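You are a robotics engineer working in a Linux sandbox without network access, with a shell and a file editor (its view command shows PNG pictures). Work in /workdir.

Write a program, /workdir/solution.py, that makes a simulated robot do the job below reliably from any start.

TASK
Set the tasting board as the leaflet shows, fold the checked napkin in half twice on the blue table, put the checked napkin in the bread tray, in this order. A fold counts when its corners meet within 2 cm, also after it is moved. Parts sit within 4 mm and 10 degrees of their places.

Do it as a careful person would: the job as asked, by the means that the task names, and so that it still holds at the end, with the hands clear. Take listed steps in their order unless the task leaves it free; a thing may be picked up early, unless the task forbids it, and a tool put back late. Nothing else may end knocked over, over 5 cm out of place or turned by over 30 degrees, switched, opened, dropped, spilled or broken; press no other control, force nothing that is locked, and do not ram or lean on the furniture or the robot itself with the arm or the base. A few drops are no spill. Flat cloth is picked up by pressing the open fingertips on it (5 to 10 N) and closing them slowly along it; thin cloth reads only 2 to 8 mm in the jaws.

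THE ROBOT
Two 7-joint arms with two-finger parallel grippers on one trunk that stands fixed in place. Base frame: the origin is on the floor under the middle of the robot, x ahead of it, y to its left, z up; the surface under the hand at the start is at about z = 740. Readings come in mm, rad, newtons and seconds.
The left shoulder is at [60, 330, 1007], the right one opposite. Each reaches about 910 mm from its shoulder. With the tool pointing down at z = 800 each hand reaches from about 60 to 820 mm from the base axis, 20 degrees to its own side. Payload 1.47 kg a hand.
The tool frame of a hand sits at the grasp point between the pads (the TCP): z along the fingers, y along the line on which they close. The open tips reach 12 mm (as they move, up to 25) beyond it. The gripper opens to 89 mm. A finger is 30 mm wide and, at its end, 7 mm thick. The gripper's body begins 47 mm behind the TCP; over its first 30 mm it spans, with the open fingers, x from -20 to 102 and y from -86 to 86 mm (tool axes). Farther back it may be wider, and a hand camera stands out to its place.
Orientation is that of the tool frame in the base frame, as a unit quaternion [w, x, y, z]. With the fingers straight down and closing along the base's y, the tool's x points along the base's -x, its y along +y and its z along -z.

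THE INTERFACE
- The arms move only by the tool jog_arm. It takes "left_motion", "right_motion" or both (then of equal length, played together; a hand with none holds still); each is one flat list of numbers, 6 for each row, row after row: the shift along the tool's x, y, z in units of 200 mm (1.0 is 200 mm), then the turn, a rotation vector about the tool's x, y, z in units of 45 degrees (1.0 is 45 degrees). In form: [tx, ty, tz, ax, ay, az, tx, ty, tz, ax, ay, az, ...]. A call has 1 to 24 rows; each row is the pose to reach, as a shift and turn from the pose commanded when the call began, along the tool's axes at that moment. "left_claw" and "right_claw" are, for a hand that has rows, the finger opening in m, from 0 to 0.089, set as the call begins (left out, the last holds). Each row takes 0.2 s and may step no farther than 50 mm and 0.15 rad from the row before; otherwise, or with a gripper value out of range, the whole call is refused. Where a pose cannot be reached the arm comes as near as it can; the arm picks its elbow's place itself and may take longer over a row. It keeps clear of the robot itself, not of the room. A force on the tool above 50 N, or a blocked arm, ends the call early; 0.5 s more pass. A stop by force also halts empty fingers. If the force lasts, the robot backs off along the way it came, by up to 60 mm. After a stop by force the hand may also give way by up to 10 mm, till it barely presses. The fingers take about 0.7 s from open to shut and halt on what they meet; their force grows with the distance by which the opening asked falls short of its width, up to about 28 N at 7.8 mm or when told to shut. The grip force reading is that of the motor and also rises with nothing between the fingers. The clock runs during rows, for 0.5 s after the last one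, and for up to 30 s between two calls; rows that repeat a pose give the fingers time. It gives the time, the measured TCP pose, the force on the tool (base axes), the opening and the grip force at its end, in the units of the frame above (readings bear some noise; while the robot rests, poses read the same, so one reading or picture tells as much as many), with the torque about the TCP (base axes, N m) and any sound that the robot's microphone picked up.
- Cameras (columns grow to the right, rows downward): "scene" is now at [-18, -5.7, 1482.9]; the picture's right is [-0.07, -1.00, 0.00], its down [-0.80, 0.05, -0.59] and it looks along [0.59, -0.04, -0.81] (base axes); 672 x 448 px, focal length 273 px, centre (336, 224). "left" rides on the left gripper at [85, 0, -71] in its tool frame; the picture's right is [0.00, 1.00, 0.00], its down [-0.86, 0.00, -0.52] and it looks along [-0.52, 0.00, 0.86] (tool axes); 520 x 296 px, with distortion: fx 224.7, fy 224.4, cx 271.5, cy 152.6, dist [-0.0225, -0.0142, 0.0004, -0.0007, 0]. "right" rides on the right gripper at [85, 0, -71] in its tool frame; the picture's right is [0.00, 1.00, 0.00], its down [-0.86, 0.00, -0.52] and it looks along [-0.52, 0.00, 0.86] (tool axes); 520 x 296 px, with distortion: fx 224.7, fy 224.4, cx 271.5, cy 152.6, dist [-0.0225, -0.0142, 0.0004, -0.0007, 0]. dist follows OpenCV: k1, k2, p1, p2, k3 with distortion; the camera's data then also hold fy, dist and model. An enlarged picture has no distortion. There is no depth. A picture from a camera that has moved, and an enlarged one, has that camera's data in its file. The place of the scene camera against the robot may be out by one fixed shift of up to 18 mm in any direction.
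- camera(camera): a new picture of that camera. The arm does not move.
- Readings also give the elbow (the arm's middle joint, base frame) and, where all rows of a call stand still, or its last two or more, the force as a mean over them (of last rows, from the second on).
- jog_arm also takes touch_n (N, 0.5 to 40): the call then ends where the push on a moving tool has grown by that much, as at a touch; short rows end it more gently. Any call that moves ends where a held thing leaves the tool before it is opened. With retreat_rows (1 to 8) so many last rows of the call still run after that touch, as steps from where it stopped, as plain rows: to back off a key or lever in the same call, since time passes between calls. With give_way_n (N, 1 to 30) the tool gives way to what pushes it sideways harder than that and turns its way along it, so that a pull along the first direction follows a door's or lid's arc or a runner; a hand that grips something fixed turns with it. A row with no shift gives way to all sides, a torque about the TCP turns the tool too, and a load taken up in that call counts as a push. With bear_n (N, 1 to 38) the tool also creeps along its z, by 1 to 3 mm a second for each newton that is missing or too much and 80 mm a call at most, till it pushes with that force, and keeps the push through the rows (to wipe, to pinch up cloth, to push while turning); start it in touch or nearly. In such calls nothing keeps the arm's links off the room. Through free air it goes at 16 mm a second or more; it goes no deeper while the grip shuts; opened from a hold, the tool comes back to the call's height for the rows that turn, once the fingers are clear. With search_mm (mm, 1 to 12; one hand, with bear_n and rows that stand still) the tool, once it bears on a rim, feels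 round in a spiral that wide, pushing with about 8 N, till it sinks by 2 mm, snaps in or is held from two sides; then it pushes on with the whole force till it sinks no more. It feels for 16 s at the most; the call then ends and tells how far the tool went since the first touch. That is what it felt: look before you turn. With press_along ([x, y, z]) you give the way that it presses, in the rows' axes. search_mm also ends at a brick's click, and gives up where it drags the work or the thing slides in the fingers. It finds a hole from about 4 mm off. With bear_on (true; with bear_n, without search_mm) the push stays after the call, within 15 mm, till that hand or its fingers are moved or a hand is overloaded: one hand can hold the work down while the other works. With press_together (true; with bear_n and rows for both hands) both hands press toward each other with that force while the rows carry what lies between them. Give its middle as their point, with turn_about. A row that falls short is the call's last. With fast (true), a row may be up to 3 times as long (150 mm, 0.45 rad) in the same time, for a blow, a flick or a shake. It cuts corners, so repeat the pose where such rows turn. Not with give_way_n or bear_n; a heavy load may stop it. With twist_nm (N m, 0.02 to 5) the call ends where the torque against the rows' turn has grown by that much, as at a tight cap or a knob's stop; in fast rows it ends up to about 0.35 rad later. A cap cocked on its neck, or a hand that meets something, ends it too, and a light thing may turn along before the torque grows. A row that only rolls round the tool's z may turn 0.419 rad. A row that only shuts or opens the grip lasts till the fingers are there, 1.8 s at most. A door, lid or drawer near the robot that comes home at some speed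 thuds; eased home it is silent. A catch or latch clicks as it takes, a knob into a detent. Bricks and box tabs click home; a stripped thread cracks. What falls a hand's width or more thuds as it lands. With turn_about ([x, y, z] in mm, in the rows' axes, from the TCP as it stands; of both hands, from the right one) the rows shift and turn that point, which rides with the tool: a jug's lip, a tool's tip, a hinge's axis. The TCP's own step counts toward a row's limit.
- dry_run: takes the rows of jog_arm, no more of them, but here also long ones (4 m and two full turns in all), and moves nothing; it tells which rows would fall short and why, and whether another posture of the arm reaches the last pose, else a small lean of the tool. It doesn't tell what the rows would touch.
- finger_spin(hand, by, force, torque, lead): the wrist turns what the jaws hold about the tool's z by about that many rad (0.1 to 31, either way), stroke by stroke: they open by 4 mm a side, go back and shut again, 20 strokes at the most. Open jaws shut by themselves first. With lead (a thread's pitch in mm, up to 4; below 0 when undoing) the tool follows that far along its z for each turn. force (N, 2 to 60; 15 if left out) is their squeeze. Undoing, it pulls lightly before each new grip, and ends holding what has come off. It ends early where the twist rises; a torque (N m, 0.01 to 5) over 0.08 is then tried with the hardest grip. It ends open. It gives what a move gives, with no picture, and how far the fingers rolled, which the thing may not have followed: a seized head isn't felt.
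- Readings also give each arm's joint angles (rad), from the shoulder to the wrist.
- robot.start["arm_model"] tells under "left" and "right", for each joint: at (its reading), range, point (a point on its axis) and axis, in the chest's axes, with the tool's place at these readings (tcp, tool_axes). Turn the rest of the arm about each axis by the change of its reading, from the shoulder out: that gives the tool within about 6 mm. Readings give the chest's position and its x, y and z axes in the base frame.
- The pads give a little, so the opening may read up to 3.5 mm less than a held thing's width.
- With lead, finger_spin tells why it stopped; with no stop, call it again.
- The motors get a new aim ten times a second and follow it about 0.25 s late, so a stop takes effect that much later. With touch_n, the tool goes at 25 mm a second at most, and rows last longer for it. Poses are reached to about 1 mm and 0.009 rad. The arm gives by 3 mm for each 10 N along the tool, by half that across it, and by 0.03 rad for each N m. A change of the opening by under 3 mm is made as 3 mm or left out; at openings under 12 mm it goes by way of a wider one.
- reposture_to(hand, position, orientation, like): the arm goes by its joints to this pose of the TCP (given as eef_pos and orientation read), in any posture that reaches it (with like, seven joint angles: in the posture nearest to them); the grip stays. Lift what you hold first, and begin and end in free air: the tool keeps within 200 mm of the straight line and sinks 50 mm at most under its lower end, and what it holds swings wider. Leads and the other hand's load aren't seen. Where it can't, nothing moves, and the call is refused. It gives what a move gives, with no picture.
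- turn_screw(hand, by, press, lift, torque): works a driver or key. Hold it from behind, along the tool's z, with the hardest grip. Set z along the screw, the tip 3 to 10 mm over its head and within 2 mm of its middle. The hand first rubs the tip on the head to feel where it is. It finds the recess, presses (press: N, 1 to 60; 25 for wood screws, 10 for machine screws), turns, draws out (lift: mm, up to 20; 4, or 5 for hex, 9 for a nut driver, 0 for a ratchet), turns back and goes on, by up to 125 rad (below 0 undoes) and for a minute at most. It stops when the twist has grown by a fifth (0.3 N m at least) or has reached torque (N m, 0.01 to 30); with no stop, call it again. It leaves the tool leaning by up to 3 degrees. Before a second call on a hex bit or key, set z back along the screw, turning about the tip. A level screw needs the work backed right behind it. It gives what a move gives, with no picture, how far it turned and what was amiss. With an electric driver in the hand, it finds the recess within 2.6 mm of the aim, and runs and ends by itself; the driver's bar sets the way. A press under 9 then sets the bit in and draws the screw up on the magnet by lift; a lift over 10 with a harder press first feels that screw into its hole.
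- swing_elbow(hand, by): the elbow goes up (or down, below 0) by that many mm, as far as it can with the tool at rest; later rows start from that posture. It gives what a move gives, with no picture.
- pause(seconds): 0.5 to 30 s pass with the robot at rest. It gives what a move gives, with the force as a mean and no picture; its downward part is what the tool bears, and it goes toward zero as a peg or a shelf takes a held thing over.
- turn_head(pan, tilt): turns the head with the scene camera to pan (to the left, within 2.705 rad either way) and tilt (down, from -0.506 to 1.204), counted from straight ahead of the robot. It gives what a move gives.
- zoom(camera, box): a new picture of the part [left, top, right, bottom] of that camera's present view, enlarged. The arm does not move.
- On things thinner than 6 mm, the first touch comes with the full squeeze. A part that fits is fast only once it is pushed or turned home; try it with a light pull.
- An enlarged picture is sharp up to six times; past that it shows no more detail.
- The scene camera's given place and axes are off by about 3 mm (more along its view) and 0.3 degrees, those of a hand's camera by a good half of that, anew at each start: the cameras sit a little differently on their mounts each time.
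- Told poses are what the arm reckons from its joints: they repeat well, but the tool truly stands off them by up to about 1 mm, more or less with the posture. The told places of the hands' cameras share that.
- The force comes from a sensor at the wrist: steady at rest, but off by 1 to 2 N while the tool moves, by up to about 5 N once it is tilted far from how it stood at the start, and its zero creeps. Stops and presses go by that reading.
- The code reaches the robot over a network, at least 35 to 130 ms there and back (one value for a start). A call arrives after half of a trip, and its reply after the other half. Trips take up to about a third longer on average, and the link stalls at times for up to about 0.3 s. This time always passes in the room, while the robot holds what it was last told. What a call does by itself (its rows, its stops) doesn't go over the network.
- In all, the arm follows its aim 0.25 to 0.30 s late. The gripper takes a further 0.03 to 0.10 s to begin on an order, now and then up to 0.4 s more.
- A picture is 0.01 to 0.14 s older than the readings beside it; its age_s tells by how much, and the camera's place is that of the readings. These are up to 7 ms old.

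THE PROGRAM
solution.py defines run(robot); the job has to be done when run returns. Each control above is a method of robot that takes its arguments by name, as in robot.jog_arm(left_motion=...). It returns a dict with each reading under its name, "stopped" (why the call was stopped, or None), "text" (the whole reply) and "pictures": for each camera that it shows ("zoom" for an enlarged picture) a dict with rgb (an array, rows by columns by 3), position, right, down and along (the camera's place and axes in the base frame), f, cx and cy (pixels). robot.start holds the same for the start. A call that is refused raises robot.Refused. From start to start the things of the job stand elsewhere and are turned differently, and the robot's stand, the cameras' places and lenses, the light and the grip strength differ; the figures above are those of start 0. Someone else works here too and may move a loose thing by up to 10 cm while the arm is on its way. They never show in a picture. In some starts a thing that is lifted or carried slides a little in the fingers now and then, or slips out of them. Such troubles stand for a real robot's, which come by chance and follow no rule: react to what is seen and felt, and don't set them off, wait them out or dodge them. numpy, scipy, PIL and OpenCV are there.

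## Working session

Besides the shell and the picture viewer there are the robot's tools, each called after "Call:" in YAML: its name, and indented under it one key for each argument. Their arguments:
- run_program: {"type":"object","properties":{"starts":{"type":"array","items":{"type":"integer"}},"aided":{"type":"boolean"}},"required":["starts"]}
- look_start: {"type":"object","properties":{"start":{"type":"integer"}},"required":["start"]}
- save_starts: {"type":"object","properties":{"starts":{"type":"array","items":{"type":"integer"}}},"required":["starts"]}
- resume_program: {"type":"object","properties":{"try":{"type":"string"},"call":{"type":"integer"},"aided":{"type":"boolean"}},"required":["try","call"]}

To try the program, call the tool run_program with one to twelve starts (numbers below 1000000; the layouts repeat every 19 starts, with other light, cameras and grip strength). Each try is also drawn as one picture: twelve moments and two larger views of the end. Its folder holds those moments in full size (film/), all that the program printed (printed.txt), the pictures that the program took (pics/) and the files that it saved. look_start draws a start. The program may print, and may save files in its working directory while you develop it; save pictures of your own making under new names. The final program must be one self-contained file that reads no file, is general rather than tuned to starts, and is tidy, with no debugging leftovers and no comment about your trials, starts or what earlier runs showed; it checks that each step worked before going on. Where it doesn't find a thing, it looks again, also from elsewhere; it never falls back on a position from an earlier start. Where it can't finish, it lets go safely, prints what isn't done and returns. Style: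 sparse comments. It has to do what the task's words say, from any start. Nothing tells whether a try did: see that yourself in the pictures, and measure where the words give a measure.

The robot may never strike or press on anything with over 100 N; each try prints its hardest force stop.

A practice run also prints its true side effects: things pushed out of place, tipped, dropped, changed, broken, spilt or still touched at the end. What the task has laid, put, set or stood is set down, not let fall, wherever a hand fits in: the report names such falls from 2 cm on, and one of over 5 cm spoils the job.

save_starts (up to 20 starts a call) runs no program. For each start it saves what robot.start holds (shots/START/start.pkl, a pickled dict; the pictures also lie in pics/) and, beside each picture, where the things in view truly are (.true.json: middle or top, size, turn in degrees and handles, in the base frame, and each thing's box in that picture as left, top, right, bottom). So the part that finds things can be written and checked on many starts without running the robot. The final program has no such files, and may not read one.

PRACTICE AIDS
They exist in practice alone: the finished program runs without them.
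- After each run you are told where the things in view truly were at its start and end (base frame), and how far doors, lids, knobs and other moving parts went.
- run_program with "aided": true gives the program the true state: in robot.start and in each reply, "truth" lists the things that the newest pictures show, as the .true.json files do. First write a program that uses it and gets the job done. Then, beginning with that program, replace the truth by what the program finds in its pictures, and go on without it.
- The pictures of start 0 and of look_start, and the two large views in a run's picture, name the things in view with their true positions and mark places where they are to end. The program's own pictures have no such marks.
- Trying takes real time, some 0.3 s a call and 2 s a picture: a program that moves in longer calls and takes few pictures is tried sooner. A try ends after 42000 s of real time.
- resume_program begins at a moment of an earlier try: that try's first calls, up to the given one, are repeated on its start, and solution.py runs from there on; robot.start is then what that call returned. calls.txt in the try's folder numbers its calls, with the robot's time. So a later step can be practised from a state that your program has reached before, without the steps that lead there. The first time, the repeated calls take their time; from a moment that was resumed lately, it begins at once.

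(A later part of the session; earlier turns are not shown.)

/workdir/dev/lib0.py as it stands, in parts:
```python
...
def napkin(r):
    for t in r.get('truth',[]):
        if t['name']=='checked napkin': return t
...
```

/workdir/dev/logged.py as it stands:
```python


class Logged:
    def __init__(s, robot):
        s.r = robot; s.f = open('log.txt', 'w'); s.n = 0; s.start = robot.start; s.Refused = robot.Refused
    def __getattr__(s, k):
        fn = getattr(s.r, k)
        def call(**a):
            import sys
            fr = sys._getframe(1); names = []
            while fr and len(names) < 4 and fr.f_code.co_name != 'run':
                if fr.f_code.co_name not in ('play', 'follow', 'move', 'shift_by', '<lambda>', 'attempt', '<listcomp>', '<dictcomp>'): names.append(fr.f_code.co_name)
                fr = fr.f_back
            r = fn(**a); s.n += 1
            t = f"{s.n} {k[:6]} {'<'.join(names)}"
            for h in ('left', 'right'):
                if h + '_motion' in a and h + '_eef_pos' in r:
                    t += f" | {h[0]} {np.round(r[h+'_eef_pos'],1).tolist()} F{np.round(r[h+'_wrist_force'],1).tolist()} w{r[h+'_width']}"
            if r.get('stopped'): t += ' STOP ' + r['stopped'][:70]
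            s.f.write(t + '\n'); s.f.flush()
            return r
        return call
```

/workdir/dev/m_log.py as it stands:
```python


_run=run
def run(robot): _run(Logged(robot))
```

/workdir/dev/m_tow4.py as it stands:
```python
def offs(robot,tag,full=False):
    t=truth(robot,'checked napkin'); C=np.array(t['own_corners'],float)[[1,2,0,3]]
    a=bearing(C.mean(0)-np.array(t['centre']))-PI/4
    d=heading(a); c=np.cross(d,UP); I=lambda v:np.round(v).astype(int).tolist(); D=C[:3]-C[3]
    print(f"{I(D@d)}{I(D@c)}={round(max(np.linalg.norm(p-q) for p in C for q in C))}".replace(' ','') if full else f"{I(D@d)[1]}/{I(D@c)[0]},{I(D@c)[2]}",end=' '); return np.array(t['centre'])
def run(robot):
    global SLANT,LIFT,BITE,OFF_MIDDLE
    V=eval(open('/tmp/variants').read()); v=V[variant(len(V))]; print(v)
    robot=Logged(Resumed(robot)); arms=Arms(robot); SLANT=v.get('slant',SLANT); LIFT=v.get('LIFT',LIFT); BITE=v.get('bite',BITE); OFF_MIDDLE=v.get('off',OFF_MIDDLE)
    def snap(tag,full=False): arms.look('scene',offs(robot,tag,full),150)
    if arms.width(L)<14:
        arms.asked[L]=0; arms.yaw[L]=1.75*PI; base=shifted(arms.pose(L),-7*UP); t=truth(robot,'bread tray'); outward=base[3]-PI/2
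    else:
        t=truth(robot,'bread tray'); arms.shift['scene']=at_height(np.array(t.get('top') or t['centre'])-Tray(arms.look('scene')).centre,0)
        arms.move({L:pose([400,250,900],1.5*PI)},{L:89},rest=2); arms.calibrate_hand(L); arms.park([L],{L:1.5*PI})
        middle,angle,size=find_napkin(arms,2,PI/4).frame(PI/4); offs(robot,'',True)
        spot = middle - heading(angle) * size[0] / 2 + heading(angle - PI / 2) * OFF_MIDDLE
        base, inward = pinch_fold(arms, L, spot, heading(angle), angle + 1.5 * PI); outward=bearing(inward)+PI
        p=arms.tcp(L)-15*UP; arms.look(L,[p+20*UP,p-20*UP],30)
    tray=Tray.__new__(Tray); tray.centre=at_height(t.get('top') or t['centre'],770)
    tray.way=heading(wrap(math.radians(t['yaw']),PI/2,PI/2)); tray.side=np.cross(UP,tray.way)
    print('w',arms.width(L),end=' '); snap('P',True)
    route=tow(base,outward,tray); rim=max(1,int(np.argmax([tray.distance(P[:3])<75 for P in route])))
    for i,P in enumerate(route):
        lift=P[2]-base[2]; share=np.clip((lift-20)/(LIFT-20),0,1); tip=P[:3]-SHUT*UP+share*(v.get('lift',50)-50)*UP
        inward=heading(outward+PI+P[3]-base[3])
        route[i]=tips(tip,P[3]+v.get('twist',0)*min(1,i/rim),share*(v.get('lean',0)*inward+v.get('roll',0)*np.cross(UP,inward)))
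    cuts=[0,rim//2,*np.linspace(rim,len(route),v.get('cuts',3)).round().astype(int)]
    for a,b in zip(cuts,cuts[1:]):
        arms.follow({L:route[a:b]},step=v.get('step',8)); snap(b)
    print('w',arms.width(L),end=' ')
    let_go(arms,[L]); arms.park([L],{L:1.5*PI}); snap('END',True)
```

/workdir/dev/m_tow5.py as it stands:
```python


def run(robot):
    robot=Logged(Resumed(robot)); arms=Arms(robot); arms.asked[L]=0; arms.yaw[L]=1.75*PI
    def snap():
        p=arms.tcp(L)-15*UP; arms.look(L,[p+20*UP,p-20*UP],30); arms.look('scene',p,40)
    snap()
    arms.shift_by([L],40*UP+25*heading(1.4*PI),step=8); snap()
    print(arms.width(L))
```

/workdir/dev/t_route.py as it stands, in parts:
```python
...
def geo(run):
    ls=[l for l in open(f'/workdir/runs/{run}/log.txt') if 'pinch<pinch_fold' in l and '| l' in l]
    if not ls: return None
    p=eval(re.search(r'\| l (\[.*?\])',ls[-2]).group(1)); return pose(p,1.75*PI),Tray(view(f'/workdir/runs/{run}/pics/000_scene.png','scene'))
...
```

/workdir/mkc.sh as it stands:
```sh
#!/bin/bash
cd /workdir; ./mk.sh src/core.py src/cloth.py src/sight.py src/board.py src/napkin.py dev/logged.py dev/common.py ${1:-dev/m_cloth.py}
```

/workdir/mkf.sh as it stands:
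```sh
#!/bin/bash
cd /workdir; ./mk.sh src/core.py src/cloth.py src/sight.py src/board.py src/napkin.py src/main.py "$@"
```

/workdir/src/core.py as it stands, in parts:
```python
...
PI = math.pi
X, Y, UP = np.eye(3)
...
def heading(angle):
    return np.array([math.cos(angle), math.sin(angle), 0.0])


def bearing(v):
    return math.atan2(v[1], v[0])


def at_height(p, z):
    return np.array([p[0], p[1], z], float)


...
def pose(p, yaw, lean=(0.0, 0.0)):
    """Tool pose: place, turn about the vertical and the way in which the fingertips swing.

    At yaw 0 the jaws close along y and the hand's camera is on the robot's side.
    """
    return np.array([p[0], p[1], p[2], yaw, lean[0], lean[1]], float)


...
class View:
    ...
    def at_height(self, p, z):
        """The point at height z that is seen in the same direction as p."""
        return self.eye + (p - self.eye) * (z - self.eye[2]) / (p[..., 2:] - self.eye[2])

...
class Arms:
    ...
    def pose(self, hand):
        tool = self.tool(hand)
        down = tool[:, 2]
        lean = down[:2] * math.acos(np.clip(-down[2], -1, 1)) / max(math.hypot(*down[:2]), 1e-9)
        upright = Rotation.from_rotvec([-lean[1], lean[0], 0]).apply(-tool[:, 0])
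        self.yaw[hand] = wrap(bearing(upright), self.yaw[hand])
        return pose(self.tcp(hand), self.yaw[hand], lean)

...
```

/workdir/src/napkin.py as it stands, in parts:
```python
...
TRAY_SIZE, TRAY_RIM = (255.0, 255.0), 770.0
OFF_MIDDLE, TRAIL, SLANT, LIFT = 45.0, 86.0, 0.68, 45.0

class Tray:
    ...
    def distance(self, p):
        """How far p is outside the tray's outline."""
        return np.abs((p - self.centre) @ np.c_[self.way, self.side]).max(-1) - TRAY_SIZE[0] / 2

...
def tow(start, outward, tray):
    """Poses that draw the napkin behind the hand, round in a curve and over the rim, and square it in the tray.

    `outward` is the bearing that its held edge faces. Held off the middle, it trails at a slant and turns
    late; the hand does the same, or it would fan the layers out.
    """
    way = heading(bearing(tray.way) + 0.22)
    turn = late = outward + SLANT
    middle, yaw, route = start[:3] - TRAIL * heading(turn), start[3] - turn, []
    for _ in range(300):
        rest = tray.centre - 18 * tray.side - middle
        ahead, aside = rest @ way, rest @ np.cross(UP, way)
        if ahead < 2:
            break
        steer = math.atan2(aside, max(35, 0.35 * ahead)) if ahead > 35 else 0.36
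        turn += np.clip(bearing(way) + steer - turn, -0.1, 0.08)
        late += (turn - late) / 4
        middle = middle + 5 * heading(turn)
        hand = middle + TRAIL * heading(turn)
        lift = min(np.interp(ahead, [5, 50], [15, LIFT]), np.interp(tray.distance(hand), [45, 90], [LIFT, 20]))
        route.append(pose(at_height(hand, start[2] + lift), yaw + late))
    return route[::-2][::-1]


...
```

View /workdir/pics/m.png

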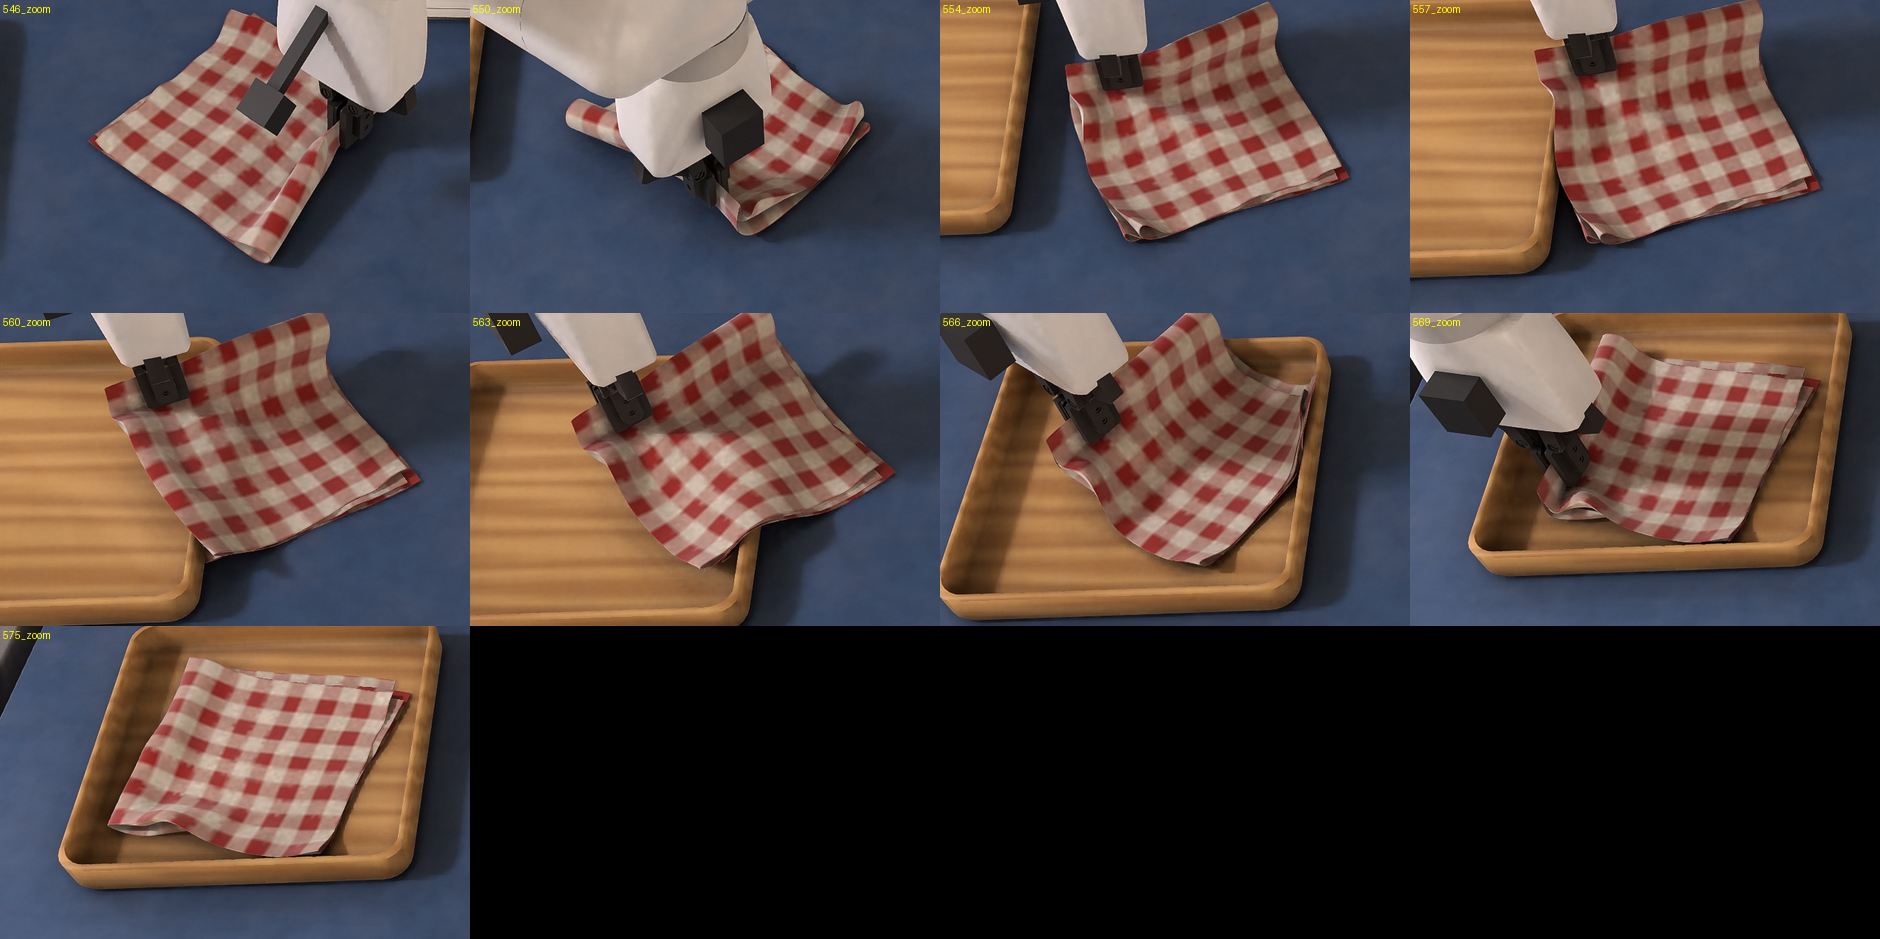

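```bash
cd /workdir; cat dev/t_route.py
```

```text
import sys,re,os; sys.path.insert(0,'/workdir/dev')
from off import *
use("core","cloth","sight","board","napkin")
def geo(run):
    ls=[l for l in open(f'/workdir/runs/{run}/log.txt') if 'pinch<pinch_fold' in l and '| l' in l]
    if not ls: return None
    p=eval(re.search(r'\| l (\[.*?\])',ls[-2]).group(1)); return pose(p,1.75*PI),Tray(view(f'/workdir/runs/{run}/pics/000_scene.png','scene'))
def geos():
    G={}
    for d in sorted(glob.glob('/workdir/runs/12[125]_*')):
        run=os.path.basename(d); n=int(run.split('start')[1])
        try: g=geo(run)
        except Failed: g=None
        if g: G[n%19]=g
    return dict(sorted(G.items()))
if __name__=='__main__':
    ims=[]
    for n,(base,tray) in geos().items():
        im=np.full((260,390,3),255,np.uint8); px=lambda p:(int((670-p[1])*.42),int((780-p[0])*.42))
        cv2.polylines(im,[np.array([px(tray.centre+127*(a*tray.way+b*tray.side)) for a,b in((1,1),(1,-1),(-1,-1),(-1,1))])],True,(150,100,0))
        r=tow(base,1.25*PI,tray)
        for P in [base]+r: cv2.line(im,px(P),px(P[:3]+30*heading(P[3]+PI/2)),(0,0,255)); cv2.circle(im,px(P),2,(255,0,0),-1)
        cv2.putText(im,f"{n} {base[:2].round().astype(int).tolist()} turn {round(math.degrees(min(P[3] for P in r)-base[3]))} {round(math.degrees(r[-1][3]-base[3]))}",(5,15),0,.5,(0,0,0)); ims.append(im)
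    show(ims,4)
```

```bash
cd /workdir && python3 - <<'E'
s=open('dev/m_tow4.py').read()
t='''
def tow(start, outward, tray, v={}):
    way = heading(bearing(tray.way) + v.get('way',0.22))
    turn = late = outward + SLANT
    middle, yaw, route = start[:3] - TRAIL * heading(turn), start[3] - turn, []
    for _ in range(300):
        rest = tray.centre + v.get('side',-18) * tray.side + v.get('far',0)*tray.way - middle
        ahead, aside = rest @ way, rest @ np.cross(UP, way)
        if ahead < 2:
            break
        steer = math.atan2(aside, max(35, v.get('look',0.35) * ahead)) if ahead > 35 else v.get('swing',0.36)
        turn += np.clip(bearing(way) + steer - turn, -v.get('right',0.1), v.get('left',0.08))
        late += (turn - late) / v.get('lag',4)
        middle = middle + 5 * heading(turn)
        hand = middle + TRAIL * heading(turn)
        lift = min(np.interp(ahead, v.get('down',[5, 50]), [15, LIFT]), np.interp(tray.distance(hand), [45, 90], [LIFT, 20]))
        route.append(pose(at_height(hand, start[2] + lift), yaw + late))
    return route[::-2][::-1]
'''
s=t+s.replace("route=tow(base,outward,tray);","route=tow(base,outward,tray,v);")
s=s.replace("cuts=[0,rim//2,*np.linspace(rim,len(route),v.get('cuts',3)).round().astype(int)]","cuts=[0,rim,*[len(route)-k for k in v.get('cuts',[9,6,3])],len(route)]")
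s=s.replace('''else f"{I(D@d)[1]}/{I(D@c)[0]},{I(D@c)[2]}",end=' ')''','''else f"{I(D@d)[1]}/{I(D@c)[0]},{I(D@c)[2]}",f"({round(math.degrees(a))+90},z{round(C[3,2])-740})",end=' ')''')
open('dev/m_tow5.py','w').write(s)
E
cat > dev/t_r5.py <<'E'
import sys; sys.path.insert(0,'/workdir/dev')
from t_route import *
import off
src=open('/workdir/dev/m_tow5.py').read().split('def offs')[0]; exec(src)
for run in sys.argv[2:]:
    base,tray=geo(run); r=np.array(tow(base,1.25*PI,tray,eval(sys.argv[1])))
    print(run,base[:2].round(),tray.centre[:2].round(),len(r))
    d=np.diff(r[:,:3],axis=0)
    print(' '.join(f"{len(r)-i-1}:{round(math.degrees(bearing(q)))}/{round(math.degrees(r[i+1,3]))}" for i,q in enumerate(d) if i%2==0))
E
python3 dev/t_r5.py {} 147_start160 147_start169 125_start144 147_start161
```

```text
147_start160 [589. -17.] [583. 397.] 51
50:-174/304 48:163/285 46:140/263 44:117/240 42:95/218 40:72/195 38:49/172 36:26/149 34:3/126 32:33/106 30:55/100 28:58/100 26:62/101 24:67/104 22:73/107 20:79/110 18:86/114 16:94/119 14:102/125 12:109/131 10:121/137 8:120/144 6:114/149 4:143/154 2:176/166
147_start169 [599.   9.] [596. 392.] 48
47:-174/304 45:163/285 43:140/263 41:117/240 39:95/218 37:72/195 35:49/172 33:26/149 31:3/126 29:15/105 27:53/98 25:56/98 23:61/99 21:66/101 19:72/105 17:80/109 15:89/114 13:99/119 11:109/126 9:125/135 7:121/143 5:116/149 3:162/155 1:167/169
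125_start144 [567. -47.] [535. 332.] 47
46:-174/304 44:163/285 42:140/263 40:117/240 38:95/218 36:72/195 34:49/172 32:26/149 30:3/126 28:56/108 26:59/104 24:62/104 22:66/105 20:72/108 18:78/111 16:86/115 14:96/120 12:108/126 10:128/134 8:134/144 6:129/152 4:124/158 2:179/169
147_start161 [568.   5.] [478. 438.] 51
50:-174/304 48:163/285 46:140/263 44:117/240 42:95/218 40:72/195 38:49/172 36:26/149 34:11/127 32:73/117 30:77/116 28:81/118 26:86/121 24:91/124 22:96/128 20:100/132 18:105/136 16:109/140 14:112/144 12:115/148 10:121/152 8:117/155 6:114/158 4:147/161 2:178/172
```

```bash
cd /workdir && ./mkc.sh dev/m_tow5.py && echo "[dict(swing=0.0)]" > /tmp/variants && rm -f /tmp/variant_*
```

```text
(no output)
```

Call:
resume_program:
  try: "147_start160"
  call: 489
  aided: true

```text
start 160: the program ran to its end; ended at 675 s after 31 calls; force stops 0; side effects: none; picture: runs/150_start160/film.png
truly, at the start (base frame, mm): beer tasting board middle [627.0, -309.0, 751.0], turned -86.0 degrees; tasting glass middle [380.0, -339.0, 784.0], turned -169.0 degrees; wheat beer card middle [320.0, -358.0, 770.0], turned -90.0 degrees; tasting glass middle [456.0, -457.0, 784.0], turned -77.0 degrees; pale beer card middle [320.0, -226.0, 770.0], turned -90.0 degrees; tasting glass middle [506.0, -342.0, 784.0], turned -175.0 degrees; amber beer card middle [320.0, -424.0, 770.0], turned -90.0 degrees; tasting glass middle [262.0, -256.0, 784.0], turned 85.0 degrees; hoppy beer card middle [320.0, -292.0, 770.0], turned -90.0 degrees; checked napkin middle [497.0, 40.0, 740.0], its own corners [[319.0, 234.0, 741.0], [306.0, -128.0, 741.0], [666.0, -148.0, 741.0], [679.0, 215.0, 741.0]], 100% lying open; blue table top [595.0, 20.0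, 740.0], turned -90.0 degrees; bread tray top [574.0, 402.0, 745.0], turned -87.0 degrees
truly, at the end (base frame, mm): beer tasting board middle [628.0, -309.0, 751.0], turned -86.0 degrees; tasting glass middle [642.0, -272.0, 793.0], turned -169.0 degrees; wheat beer card middle [578.0, -204.0, 774.0], turned -86.0 degrees; tasting glass middle [652.0, -415.0, 793.0], turned -76.0 degrees; pale beer card middle [583.0, -276.0, 774.0], turned -86.0 degrees; tasting glass middle [647.0, -342.0, 793.0], turned -175.0 degrees; amber beer card middle [588.0, -347.0, 774.0], turned 94.0 degrees; tasting glass middle [635.0, -200.0, 793.0], turned 35.0 degrees; hoppy beer card middle [593.0, -421.0, 774.0], turned -86.0 degrees; checked napkin middle [586.0, 411.0, 749.0], its own corners [[628.0, 290.0, 746.0], [618.0, 296.0, 749.0], [625.0, 302.0, 752.0], [646.0, 301.0, 746.0]], 27% lying open; blue table top [595.0, 20.0, 740.0], turned -90.0 degrees; bread tray top [574.0, 402.0, 745.0], turned -87.0 degrees; domed lid middle [480.0, 885.0, 748.0], turned -90.0 degrees; bread tray middle [574.0, 402.0, 755.0], turned -87.0 degrees
{'swing': 0.0}
w 3.2 [11,4,12][1,-6,-6]=13 (140,z1) 2/4,-6 (-65,z1) 6/22,10 (-43,z1) 2/26,14 (-28,z51) 7/25,16 (-24,z22) 7/24,12 (-24,z6) w 3.2 [16,8,17][23,20,12]=29 (-24,z6)
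```

Call:
resume_program:
  try: "147_start169"
  call: 390
  aided: true

```text
start 169: the program ran to its end; ended at 625 s after 32 calls; force stops 0; side effects: none; picture: runs/151_start169/film.png
truly, at the start (base frame, mm): beer tasting board middle [696.0, -337.0, 751.0], turned 71.0 degrees; tasting glass middle [493.0, -179.0, 784.0], turned -18.0 degrees; wheat beer card middle [420.0, -358.0, 770.0], turned -90.0 degrees; tasting glass middle [534.0, -323.0, 784.0], turned -154.0 degrees; pale beer card middle [420.0, -225.0, 770.0], turned -90.0 degrees; tasting glass middle [474.0, -523.0, 784.0], turned 129.0 degrees; amber beer card middle [420.0, -424.0, 770.0], turned -90.0 degrees; tasting glass middle [352.0, -210.0, 784.0], turned -144.0 degrees; hoppy beer card middle [420.0, -292.0, 770.0], turned -90.0 degrees; checked napkin middle [563.0, 62.0, 740.0], its own corners [[379.0, 250.0, 741.0], [378.0, -112.0, 741.0], [738.0, -120.0, 741.0], [739.0, 243.0, 741.0]], 100% lying open; blue table top [695.0, 20.0, 740.0], turned -90.0 degrees; bread tray top [591.0, 406.0, 745.0], turned -87.0 degrees
truly, at the end (base frame, mm): beer tasting board middle [696.0, -337.0, 751.0], turned 71.0 degrees; tasting glass middle [717.0, -228.0, 793.0], turned -19.0 degrees; wheat beer card middle [700.0, -451.0, 774.0], turned 70.0 degrees; tasting glass middle [669.0, -364.0, 793.0], turned -154.0 degrees; pale beer card middle [724.0, -384.0, 774.0], turned 71.0 degrees; tasting glass middle [645.0, -433.0, 793.0], turned 128.0 degrees; amber beer card middle [748.0, -316.0, 774.0], turned 71.0 degrees; tasting glass middle [693.0, -298.0, 793.0], turned -154.0 degrees; hoppy beer card middle [769.0, -249.0, 774.0], turned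 70.0 degrees; checked napkin middle [598.0, 420.0, 749.0], its own corners [[634.0, 300.0, 746.0], [630.0, 303.0, 747.0], [633.0, 306.0, 751.0], [654.0, 311.0, 746.0]], 26% lying open; blue table top [695.0, 20.0, 740.0], turned -90.0 degrees; bread tray top [591.0, 406.0, 745.0], turned -87.0 degrees; bread tray middle [591.0, 406.0, 755.0], turned -87.0 degrees
{'swing': 0.0}
w 2.8 [12,9,13][-4,-8,-3]=13 (138,z1) 9/-2,-3 (-18,z1) 15/18,12 (-46,z1) 9/20,16 (-31,z45) 9/23,19 (-25,z6) 14/18,13 (-26,z6) w 2.8 [18,14,19][18,17,13]=25 (-26,z6)
```

```bash
cd /workdir && for v in "dict(right=.18)" "dict(right=.18,look=.2)" "dict(right=.18,look=.2,way=.1)" "dict(right=.25,look=.2,way=.12)"; do echo $v; python3 dev/t_r5.py "$v" 147_start160 147_start169 125_start144 147_start161; done
```

```text
dict(right=.18)
147_start160 [589. -17.] [583. 397.] 43
42:160/295 40:119/260 38:78/221 36:37/181 34:-5/140 32:63/115 30:67/109 28:71/109 26:76/112 24:81/115 22:86/118 20:92/122 18:98/127 16:103/131 14:107/136 12:111/141 10:118/145 8:115/149 6:111/153 4:143/156 2:175/167
147_start169 [599.   9.] [596. 392.] 40
39:160/295 37:119/260 35:78/221 33:37/181 31:-5/140 29:62/114 27:66/108 25:70/108 23:76/110 21:82/113 19:88/117 17:95/122 15:102/127 13:108/133 11:113/138 9:121/144 7:115/149 5:111/153 3:168/160 1:127/172
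125_start144 [567. -47.] [535. 332.] 40
39:171/302 37:129/270 35:88/231 33:47/191 31:6/150 29:66/121 27:69/113 25:74/113 23:79/114 21:85/117 19:92/121 17:99/126 15:107/131 13:115/137 11:121/143 9:132/150 7:126/156 5:121/160 3:176/168 1:139/180
147_start161 [568.   5.] [478. 438.] 44
43:160/295 41:119/260 39:78/221 37:37/181 35:30/144 33:86/131 31:89/129 29:93/130 27:96/132 25:99/135 23:102/138 21:105/141 19:108/145 17:110/147 15:112/150 13:113/153 11:114/155 9:116/157 7:113/159 5:112/160 3:174/166 1:131/177
dict(right=.18,look=.2)
147_start160 [589. -17.] [583. 397.] 45
44:171/302 42:129/270 40:88/231 38:47/191 36:6/150 34:-7/112 32:54/99 30:61/97 28:69/99 26:79/103 24:91/109 22:103/116 20:113/125 18:120/133 16:122/142 14:116/148 12:112/152 10:109/154 8:108/155 6:107/156 4:143/158 2:171/169
147_start169 [599.   9.] [596. 392.] 42
41:171/302 39:129/270 37:88/231 35:47/191 33:6/150 31:-13/112 29:53/98 27:60/95 25:68/98 23:80/102 21:93/109 19:108/117 17:124/127 15:124/137 13:119/145 11:114/150 9:111/154 7:109/155 5:108/156 3:170/163 1:127/173
125_start144 [567. -47.] [535. 332.] 41
40:160/295 38:119/260 36:78/221 34:37/181 32:-5/140 30:54/110 28:59/102 26:65/101 24:74/104 22:85/108 20:99/115 18:119/123 16:132/134 14:133/145 12:128/153 10:123/159 8:119/162 6:117/164 4:152/166 2:-178/177
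147_start161 [568.   5.] [478. 438.] 45
44:171/302 42:129/270 40:88/231 38:47/191 36:6/150 34:77/122 32:85/117 30:94/119 28:102/124 26:110/130 24:115/136 22:118/143 20:118/148 18:118/152 16:117/156 14:114/158 12:112/160 10:111/160 8:111/161 6:111/161 4:111/161 2:179/170
dict(right=.18,look=.2,way=.1)
147_start160 [589. -17.] [583. 397.] 44
43:171/302 41:129/270 39:88/231 37:47/191 35:6/150 33:1/113 31:64/101 29:73/101 27:83/105 25:93/111 23:102/118 21:108/126 19:110/132 17:112/139 15:107/143 13:103/146 11:101/148 9:100/149 7:100/149 5:99/150 3:163/156 1:120/166
147_start169 [599.   9.] [596. 392.] 41
40:171/302 38:129/270 36:88/231 34:47/191 32:6/150 30:-11/112 28:61/99 26:71/98 24:82/102 22:95/109 20:105/117 18:113/126 16:116/134 14:110/141 12:106/145 10:103/147 8:101/149 6:101/150 4:136/151 2:165/162
125_start144 [567. -47.] [535. 332.] 41
40:171/302 38:129/270 36:88/231 34:47/191 32:6/150 30:19/114 28:64/103 26:73/103 24:84/106 22:97/113 20:110/121 18:123/130 16:126/140 14:121/147 12:115/152 10:112/155 8:110/157 6:109/158 4:145/160 2:174/171
147_start161 [568.   5.] [478. 438.] 44
43:171/302 41:129/270 39:88/231 37:47/191 35:6/150 33:93/130 31:99/127 29:103/130 27:107/135 25:108/139 23:109/143 21:108/146 19:108/149 17:108/151 15:106/152 13:105/153 11:104/154 9:104/154 7:104/154 5:104/154 3:167/160 1:124/170
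dict(right=.25,look=.2,way=.12)
147_start160 [589. -17.] [583. 397.] 41
40:158/297 38:101/252 36:43/199 34:-14/143 32:65/111 30:73/105 28:83/107 26:92/112 24:101/118 22:107/126 20:110/132 18:110/138 16:109/143 14:105/146 12:103/149 10:102/150 8:101/150 6:101/151 4:137/152 2:165/163
147_start169 [599.   9.] [596. 392.] 38
37:144/287 35:86/239 33:29/185 31:-21/130 29:64/106 27:74/102 25:85/106 23:97/112 21:106/120 19:112/128 17:117/136 15:111/142 13:107/146 11:104/149 9:102/150 7:102/151 5:101/151 3:164/157 1:121/167
125_start144 [567. -47.] [535. 332.] 38
37:158/297 35:101/252 33:43/199 31:-14/143 29:64/113 27:73/106 25:83/108 23:95/113 21:108/121 19:118/129 17:128/138 15:124/146 13:118/152 11:114/156 9:112/158 7:111/159 5:110/160 3:168/163 1:151/174
147_start161 [568.   5.] [478. 438.] 42
41:158/297 39:101/252 37:43/199 35:35/150 33:99/135 31:103/133 29:106/136 27:108/140 25:109/144 23:109/147 21:108/150 19:108/152 17:108/153 15:106/154 13:106/155 11:105/155 9:105/155 7:105/156 5:105/156 3:169/161 1:125/171
```

```bash
cd /workdir && echo "[dict(right=.18,look=.2,way=.1,slant=.62,cuts=[13,9,4])]" > /tmp/variants && rm -f /tmp/variant_*
```

```text
(no output)
```

Call:
resume_program:
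  try: "147_start160"
  call: 489
  aided: true

```text
start 160: the program ran to its end; ended at 674 s after 31 calls; force stops 0; side effects: none; picture: runs/152_start160/film.png
truly, at the start (base frame, mm): beer tasting board middle [627.0, -309.0, 751.0], turned -86.0 degrees; tasting glass middle [380.0, -339.0, 784.0], turned -169.0 degrees; wheat beer card middle [320.0, -358.0, 770.0], turned -90.0 degrees; tasting glass middle [456.0, -457.0, 784.0], turned -77.0 degrees; pale beer card middle [320.0, -226.0, 770.0], turned -90.0 degrees; tasting glass middle [506.0, -342.0, 784.0], turned -175.0 degrees; amber beer card middle [320.0, -424.0, 770.0], turned -90.0 degrees; tasting glass middle [262.0, -256.0, 784.0], turned 85.0 degrees; hoppy beer card middle [320.0, -292.0, 770.0], turned -90.0 degrees; checked napkin middle [497.0, 40.0, 740.0], its own corners [[319.0, 234.0, 741.0], [306.0, -128.0, 741.0], [666.0, -148.0, 741.0], [679.0, 215.0, 741.0]], 100% lying open; blue table top [595.0, 20.0, 740.0], turned -90.0 degrees; bread tray top [574.0, 402.0, 745.0], turned -87.0 degrees
truly, at the end (base frame, mm): beer tasting board middle [628.0, -309.0, 751.0], turned -86.0 degrees; tasting glass middle [642.0, -272.0, 793.0], turned -169.0 degrees; wheat beer card middle [578.0, -204.0, 774.0], turned -86.0 degrees; tasting glass middle [652.0, -415.0, 793.0], turned -76.0 degrees; pale beer card middle [583.0, -276.0, 774.0], turned -86.0 degrees; tasting glass middle [647.0, -342.0, 793.0], turned -175.0 degrees; amber beer card middle [588.0, -347.0, 774.0], turned 94.0 degrees; tasting glass middle [635.0, -200.0, 793.0], turned 35.0 degrees; hoppy beer card middle [593.0, -421.0, 774.0], turned -86.0 degrees; checked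 napkin middle [574.0, 408.0, 748.0], its own corners [[645.0, 301.0, 747.0], [634.0, 304.0, 749.0], [640.0, 313.0, 753.0], [645.0, 310.0, 746.0]], 27% lying open; blue table top [595.0, 20.0, 740.0], turned -90.0 degrees; bread tray top [574.0, 402.0, 745.0], turned -87.0 degrees; domed lid middle [480.0, 885.0, 748.0], turned -90.0 degrees; bread tray middle [574.0, 402.0, 755.0], turned -87.0 degrees
{'right': 0.18, 'look': 0.2, 'way': 0.1, 'slant': 0.62, 'cuts': [13, 9, 4]}
w 3.2 [11,4,12][1,-6,-6]=13 (140,z1) 4/3,-5 (-57,z1) -1/5,-6 (-28,z1) -3/11,-1 (-33,z1) -1/12,3 (-24,z29) -1/10,-2 (-11,z6) w 3.2 [8,-2,9][10,5,-2]=14 (-11,z6)
```

Call:
resume_program:
  try: "147_start169"
  call: 390
  aided: true

```text
start 169: the program ran to its end; ended at 623 s after 31 calls; force stops 0; side effects: none; picture: runs/153_start169/film.png
truly, at the start (base frame, mm): beer tasting board middle [696.0, -337.0, 751.0], turned 71.0 degrees; tasting glass middle [493.0, -179.0, 784.0], turned -18.0 degrees; wheat beer card middle [420.0, -358.0, 770.0], turned -90.0 degrees; tasting glass middle [534.0, -323.0, 784.0], turned -154.0 degrees; pale beer card middle [420.0, -225.0, 770.0], turned -90.0 degrees; tasting glass middle [474.0, -523.0, 784.0], turned 129.0 degrees; amber beer card middle [420.0, -424.0, 770.0], turned -90.0 degrees; tasting glass middle [352.0, -210.0, 784.0], turned -144.0 degrees; hoppy beer card middle [420.0, -292.0, 770.0], turned -90.0 degrees; checked napkin middle [563.0, 62.0, 740.0], its own corners [[379.0, 250.0, 741.0], [378.0, -112.0, 741.0], [738.0, -120.0, 741.0], [739.0, 243.0, 741.0]], 100% lying open; blue table top [695.0, 20.0, 740.0], turned -90.0 degrees; bread tray top [591.0, 406.0, 745.0], turned -87.0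 degrees
truly, at the end (base frame, mm): beer tasting board middle [696.0, -337.0, 751.0], turned 71.0 degrees; tasting glass middle [717.0, -228.0, 793.0], turned -19.0 degrees; wheat beer card middle [700.0, -451.0, 774.0], turned 70.0 degrees; tasting glass middle [669.0, -364.0, 793.0], turned -154.0 degrees; pale beer card middle [724.0, -384.0, 774.0], turned 71.0 degrees; tasting glass middle [645.0, -433.0, 793.0], turned 128.0 degrees; amber beer card middle [748.0, -316.0, 774.0], turned 71.0 degrees; tasting glass middle [693.0, -298.0, 793.0], turned -154.0 degrees; hoppy beer card middle [769.0, -249.0, 774.0], turned 70.0 degrees; checked napkin middle [587.0, 415.0, 750.0], its own corners [[651.0, 307.0, 747.0], [644.0, 309.0, 748.0], [647.0, 313.0, 751.0], [654.0, 316.0, 746.0]], 26% lying open; blue table top [695.0, 20.0, 740.0], turned -90.0 degrees; bread tray top [591.0, 406.0, 745.0], turned -87.0 degrees; bread tray middle [591.0, 406.0, 755.0], turned -87.0 degrees
{'right': 0.18, 'look': 0.2, 'way': 0.1, 'slant': 0.62, 'cuts': [13, 9, 4]}
w 2.8 [12,9,13][-4,-8,-3]=13 (138,z1) 8/-2,-3 (-58,z1) 3/3,-2 (-31,z1) 4/8,1 (-32,z1) 2/10,5 (-26,z24) 4/8,1 (-13,z6) w 2.8 [9,5,9][8,6,1]=12 (-14,z6)
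```

Call:
resume_program:
  try: "125_start144"
  call: 362
  aided: true

```text
start 144: the program ran to its end; ended at 528 s after 31 calls; force stops 0; side effects: none; picture: runs/154_start144/film.png
truly, at the start (base frame, mm): beer tasting board middle [638.0, -420.0, 751.0], turned -88.0 degrees; tasting glass middle [423.0, -342.0, 784.0], turned 39.0 degrees; wheat beer card middle [320.0, -458.0, 770.0], turned -90.0 degrees; tasting glass middle [270.0, -293.0, 784.0], turned 65.0 degrees; pale beer card middle [320.0, -326.0, 770.0], turned -90.0 degrees; tasting glass middle [250.0, -419.0, 784.0], turned -108.0 degrees; amber beer card middle [320.0, -524.0, 770.0], turned -90.0 degrees; tasting glass middle [407.0, -505.0, 784.0], turned 98.0 degrees; hoppy beer card middle [320.0, -392.0, 770.0], turned -90.0 degrees; checked napkin middle [496.0, -57.0, 740.0], its own corners [[314.0, 133.0, 741.0], [309.0, -230.0, 741.0], [669.0, -241.0, 741.0], [673.0, 122.0, 741.0]], 100% lying open; blue table top [595.0, -80.0, 740.0], turned -90.0 degrees; bread tray top [525.0, 330.0, 745.0], turned -78.0 degrees; bread tray middle [525.0, 330.0, 755.0], turned -78.0 degrees
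truly, at the end (base frame, mm): beer tasting board middle [638.0, -420.0, 751.0], turned -88.0 degrees; tasting glass middle [650.0, -310.0, 793.0], turned 39.0 degrees; wheat beer card middle [592.0, -313.0, 774.0], turned -88.0 degrees; tasting glass middle [652.0, -382.0, 793.0], turned 25.0 degrees; pale beer card middle [595.0, -386.0, 774.0], turned -88.0 degrees; tasting glass middle [655.0, -454.0, 793.0], turned -108.0 degrees; amber beer card middle [600.0, -458.0, 774.0], turned -88.0 degrees; tasting glass middle [657.0, -526.0, 793.0], turned 97.0 degrees; hoppy beer card middle [600.0, -529.0, 774.0], turned -88.0 degrees; checked napkin middle [522.0, 336.0, 748.0], its own corners [[599.0, 233.0, 747.0], [596.0, 237.0, 748.0], [605.0, 254.0, 749.0], [599.0, 245.0, 746.0]], 26% lying open; blue table top [595.0, -80.0, 740.0], turned -90.0 degrees; bread tray top [525.0, 330.0, 745.0], turned -78.0 degrees; domed lid middle [480.0, 785.0, 748.0], turned -90.0 degrees; domed lid middle [570.0, 785.0, 748.0], turned -90.0 degrees; bread tray middle [525.0, 330.0, 755.0], turned -78.0 degrees
{'right': 0.18, 'look': 0.2, 'way': 0.1, 'slant': 0.62, 'cuts': [13, 9, 4]}
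w 6.8 [13,8,12][-3,-9,-6]=13 (142,z1) 7/-2,-5 (39,z1) -4/-1,-4 (-28,z1) -5/6,0 (-27,z1) -4/5,4 (-19,z29) -10/3,-1 (-5,z6) w 3.2 [8,-10,12][2,-5,-1]=22 (-5,z6)
```

```bash
cd /workdir; echo "[dict(right=.22,look=.2,way=.0,swing=.5,side=-24,slant=.68,cuts=[13,9,4])]" > /tmp/variants && rm -f /tmp/variant_*
```

```text
(no output)
```

Call:
resume_program:
  try: "147_start160"
  call: 489
  aided: true

```text
start 160: the program ran to its end; ended at 673 s after 31 calls; force stops 0; side effects: none; picture: runs/155_start160/film.png
truly, at the start (base frame, mm): beer tasting board middle [627.0, -309.0, 751.0], turned -86.0 degrees; tasting glass middle [380.0, -339.0, 784.0], turned -169.0 degrees; wheat beer card middle [320.0, -358.0, 770.0], turned -90.0 degrees; tasting glass middle [456.0, -457.0, 784.0], turned -77.0 degrees; pale beer card middle [320.0, -226.0, 770.0], turned -90.0 degrees; tasting glass middle [506.0, -342.0, 784.0], turned -175.0 degrees; amber beer card middle [320.0, -424.0, 770.0], turned -90.0 degrees; tasting glass middle [262.0, -256.0, 784.0], turned 85.0 degrees; hoppy beer card middle [320.0, -292.0, 770.0], turned -90.0 degrees; checked napkin middle [497.0, 40.0, 740.0], its own corners [[319.0, 234.0, 741.0], [306.0, -128.0, 741.0], [666.0, -148.0, 741.0], [679.0, 215.0, 741.0]], 100% lying open; blue table top [595.0, 20.0, 740.0], turned -90.0 degrees; bread tray top [574.0, 402.0, 745.0], turned -87.0 degrees
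truly, at the end (base frame, mm): beer tasting board middle [628.0, -309.0, 751.0], turned -86.0 degrees; tasting glass middle [642.0, -272.0, 793.0], turned -169.0 degrees; wheat beer card middle [578.0, -204.0, 774.0], turned -86.0 degrees; tasting glass middle [652.0, -415.0, 793.0], turned -76.0 degrees; pale beer card middle [583.0, -276.0, 774.0], turned -86.0 degrees; tasting glass middle [647.0, -342.0, 793.0], turned -175.0 degrees; amber beer card middle [588.0, -347.0, 774.0], turned 94.0 degrees; tasting glass middle [635.0, -200.0, 793.0], turned 35.0 degrees; hoppy beer card middle [593.0, -421.0, 774.0], turned -86.0 degrees; checked napkin middle [571.0, 407.0, 748.0], its own corners [[634.0, 295.0, 747.0], [624.0, 299.0, 749.0], [632.0, 307.0, 753.0], [636.0, 304.0, 746.0]], 27% lying open; blue table top [595.0, 20.0, 740.0], turned -90.0 degrees; bread tray top [574.0, 402.0, 745.0], turned -87.0 degrees; domed lid middle [480.0, 885.0, 748.0], turned -90.0 degrees; bread tray middle [574.0, 402.0, 755.0], turned -87.0 degrees
{'right': 0.22, 'look': 0.2, 'way': 0.0, 'swing': 0.5, 'side': -24, 'slant': 0.68, 'cuts': [13, 9, 4]}
w 3.2 [11,4,12][1,-6,-6]=13 (140,z1) 3/3,-5 (-50,z1) 1/6,-5 (-36,z1) 0/11,-1 (-41,z1) 1/12,5 (-34,z31) -1/11,0 (-14,z6) w 3.2 [8,-2,9][10,5,0]=14 (-15,z6)
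```

Call:
resume_program:
  try: "125_start144"
  call: 362
  aided: true

```text
start 144: the program ran to its end; ended at 527 s after 31 calls; force stops 0; side effects: none; picture: runs/156_start144/film.png
truly, at the start (base frame, mm): beer tasting board middle [638.0, -420.0, 751.0], turned -88.0 degrees; tasting glass middle [423.0, -342.0, 784.0], turned 39.0 degrees; wheat beer card middle [320.0, -458.0, 770.0], turned -90.0 degrees; tasting glass middle [270.0, -293.0, 784.0], turned 65.0 degrees; pale beer card middle [320.0, -326.0, 770.0], turned -90.0 degrees; tasting glass middle [250.0, -419.0, 784.0], turned -108.0 degrees; amber beer card middle [320.0, -524.0, 770.0], turned -90.0 degrees; tasting glass middle [407.0, -505.0, 784.0], turned 98.0 degrees; hoppy beer card middle [320.0, -392.0, 770.0], turned -90.0 degrees; checked napkin middle [496.0, -57.0, 740.0], its own corners [[314.0, 133.0, 741.0], [309.0, -230.0, 741.0], [669.0, -241.0, 741.0], [673.0, 122.0, 741.0]], 100% lying open; blue table top [595.0, -80.0, 740.0], turned -90.0 degrees; bread tray top [525.0, 330.0, 745.0], turned -78.0 degrees; bread tray middle [525.0, 330.0, 755.0], turned -78.0 degrees
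truly, at the end (base frame, mm): beer tasting board middle [638.0, -420.0, 751.0], turned -88.0 degrees; tasting glass middle [650.0, -310.0, 793.0], turned 39.0 degrees; wheat beer card middle [592.0, -313.0, 774.0], turned -88.0 degrees; tasting glass middle [652.0, -382.0, 793.0], turned 25.0 degrees; pale beer card middle [595.0, -386.0, 774.0], turned -88.0 degrees; tasting glass middle [655.0, -454.0, 793.0], turned -108.0 degrees; amber beer card middle [600.0, -458.0, 774.0], turned -88.0 degrees; tasting glass middle [657.0, -526.0, 793.0], turned 97.0 degrees; hoppy beer card middle [600.0, -529.0, 774.0], turned -88.0 degrees; checked napkin middle [522.0, 333.0, 748.0], its own corners [[594.0, 227.0, 747.0], [591.0, 231.0, 748.0], [600.0, 246.0, 750.0], [596.0, 239.0, 746.0]], 26% lying open; blue table top [595.0, -80.0, 740.0], turned -90.0 degrees; bread tray top [525.0, 330.0, 745.0], turned -78.0 degrees; domed lid middle [480.0, 785.0, 748.0], turned -90.0 degrees; domed lid middle [570.0, 785.0, 748.0], turned -90.0 degrees; bread tray middle [525.0, 330.0, 755.0], turned -78.0 degrees
{'right': 0.22, 'look': 0.2, 'way': 0.0, 'swing': 0.5, 'side': -24, 'slant': 0.68, 'cuts': [13, 9, 4]}
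w 6.8 [13,8,12][-3,-9,-6]=13 (142,z1) 8/-2,-5 (44,z1) -4/0,-4 (-33,z1) -4/6,1 (-34,z1) -4/7,5 (-27,z32) -9/4,-1 (-8,z6) w 2.8 [9,-7,12][4,-3,0]=20 (-8,z6)
```

```bash
cd /workdir && python3 - <<'E'
s=open('src/napkin.py').read()
s=s.replace("OFF_MIDDLE, TRAIL, SLANT, LIFT = 45.0, 86.0, 0.68, 45.0","OFF_MIDDLE, TRAIL, SLANT, LIFT = 45.0, 86.0, 0.66, 44.0")
s=s.replace("way = heading(bearing(tray.way) + 0.22)","way = heading(bearing(tray.way) + 0.05)")
s=s.replace("tray.centre - 18 * tray.side - middle","tray.centre - 21 * tray.side - middle")
s=s.replace("max(35, 0.35 * ahead)) if ahead > 35 else 0.36","max(35, 0.2 * ahead)) if ahead > 35 else 0.45")
s=s.replace("- turn, -0.1, 0.08)","- turn, -0.2, 0.08)")
s=s.replace('''    late; the hand does the same, or it would fan the layers out.
''','''    late; the hand does the same, or it would fan the layers out. The curve ends before the rim, since a
    crease that is pushed sideways there rolls up.
''')
open('src/napkin.py','w').write(s)
E
./mkf.sh dev/logged.py dev/m_log.py
```

```text
(no output)
```

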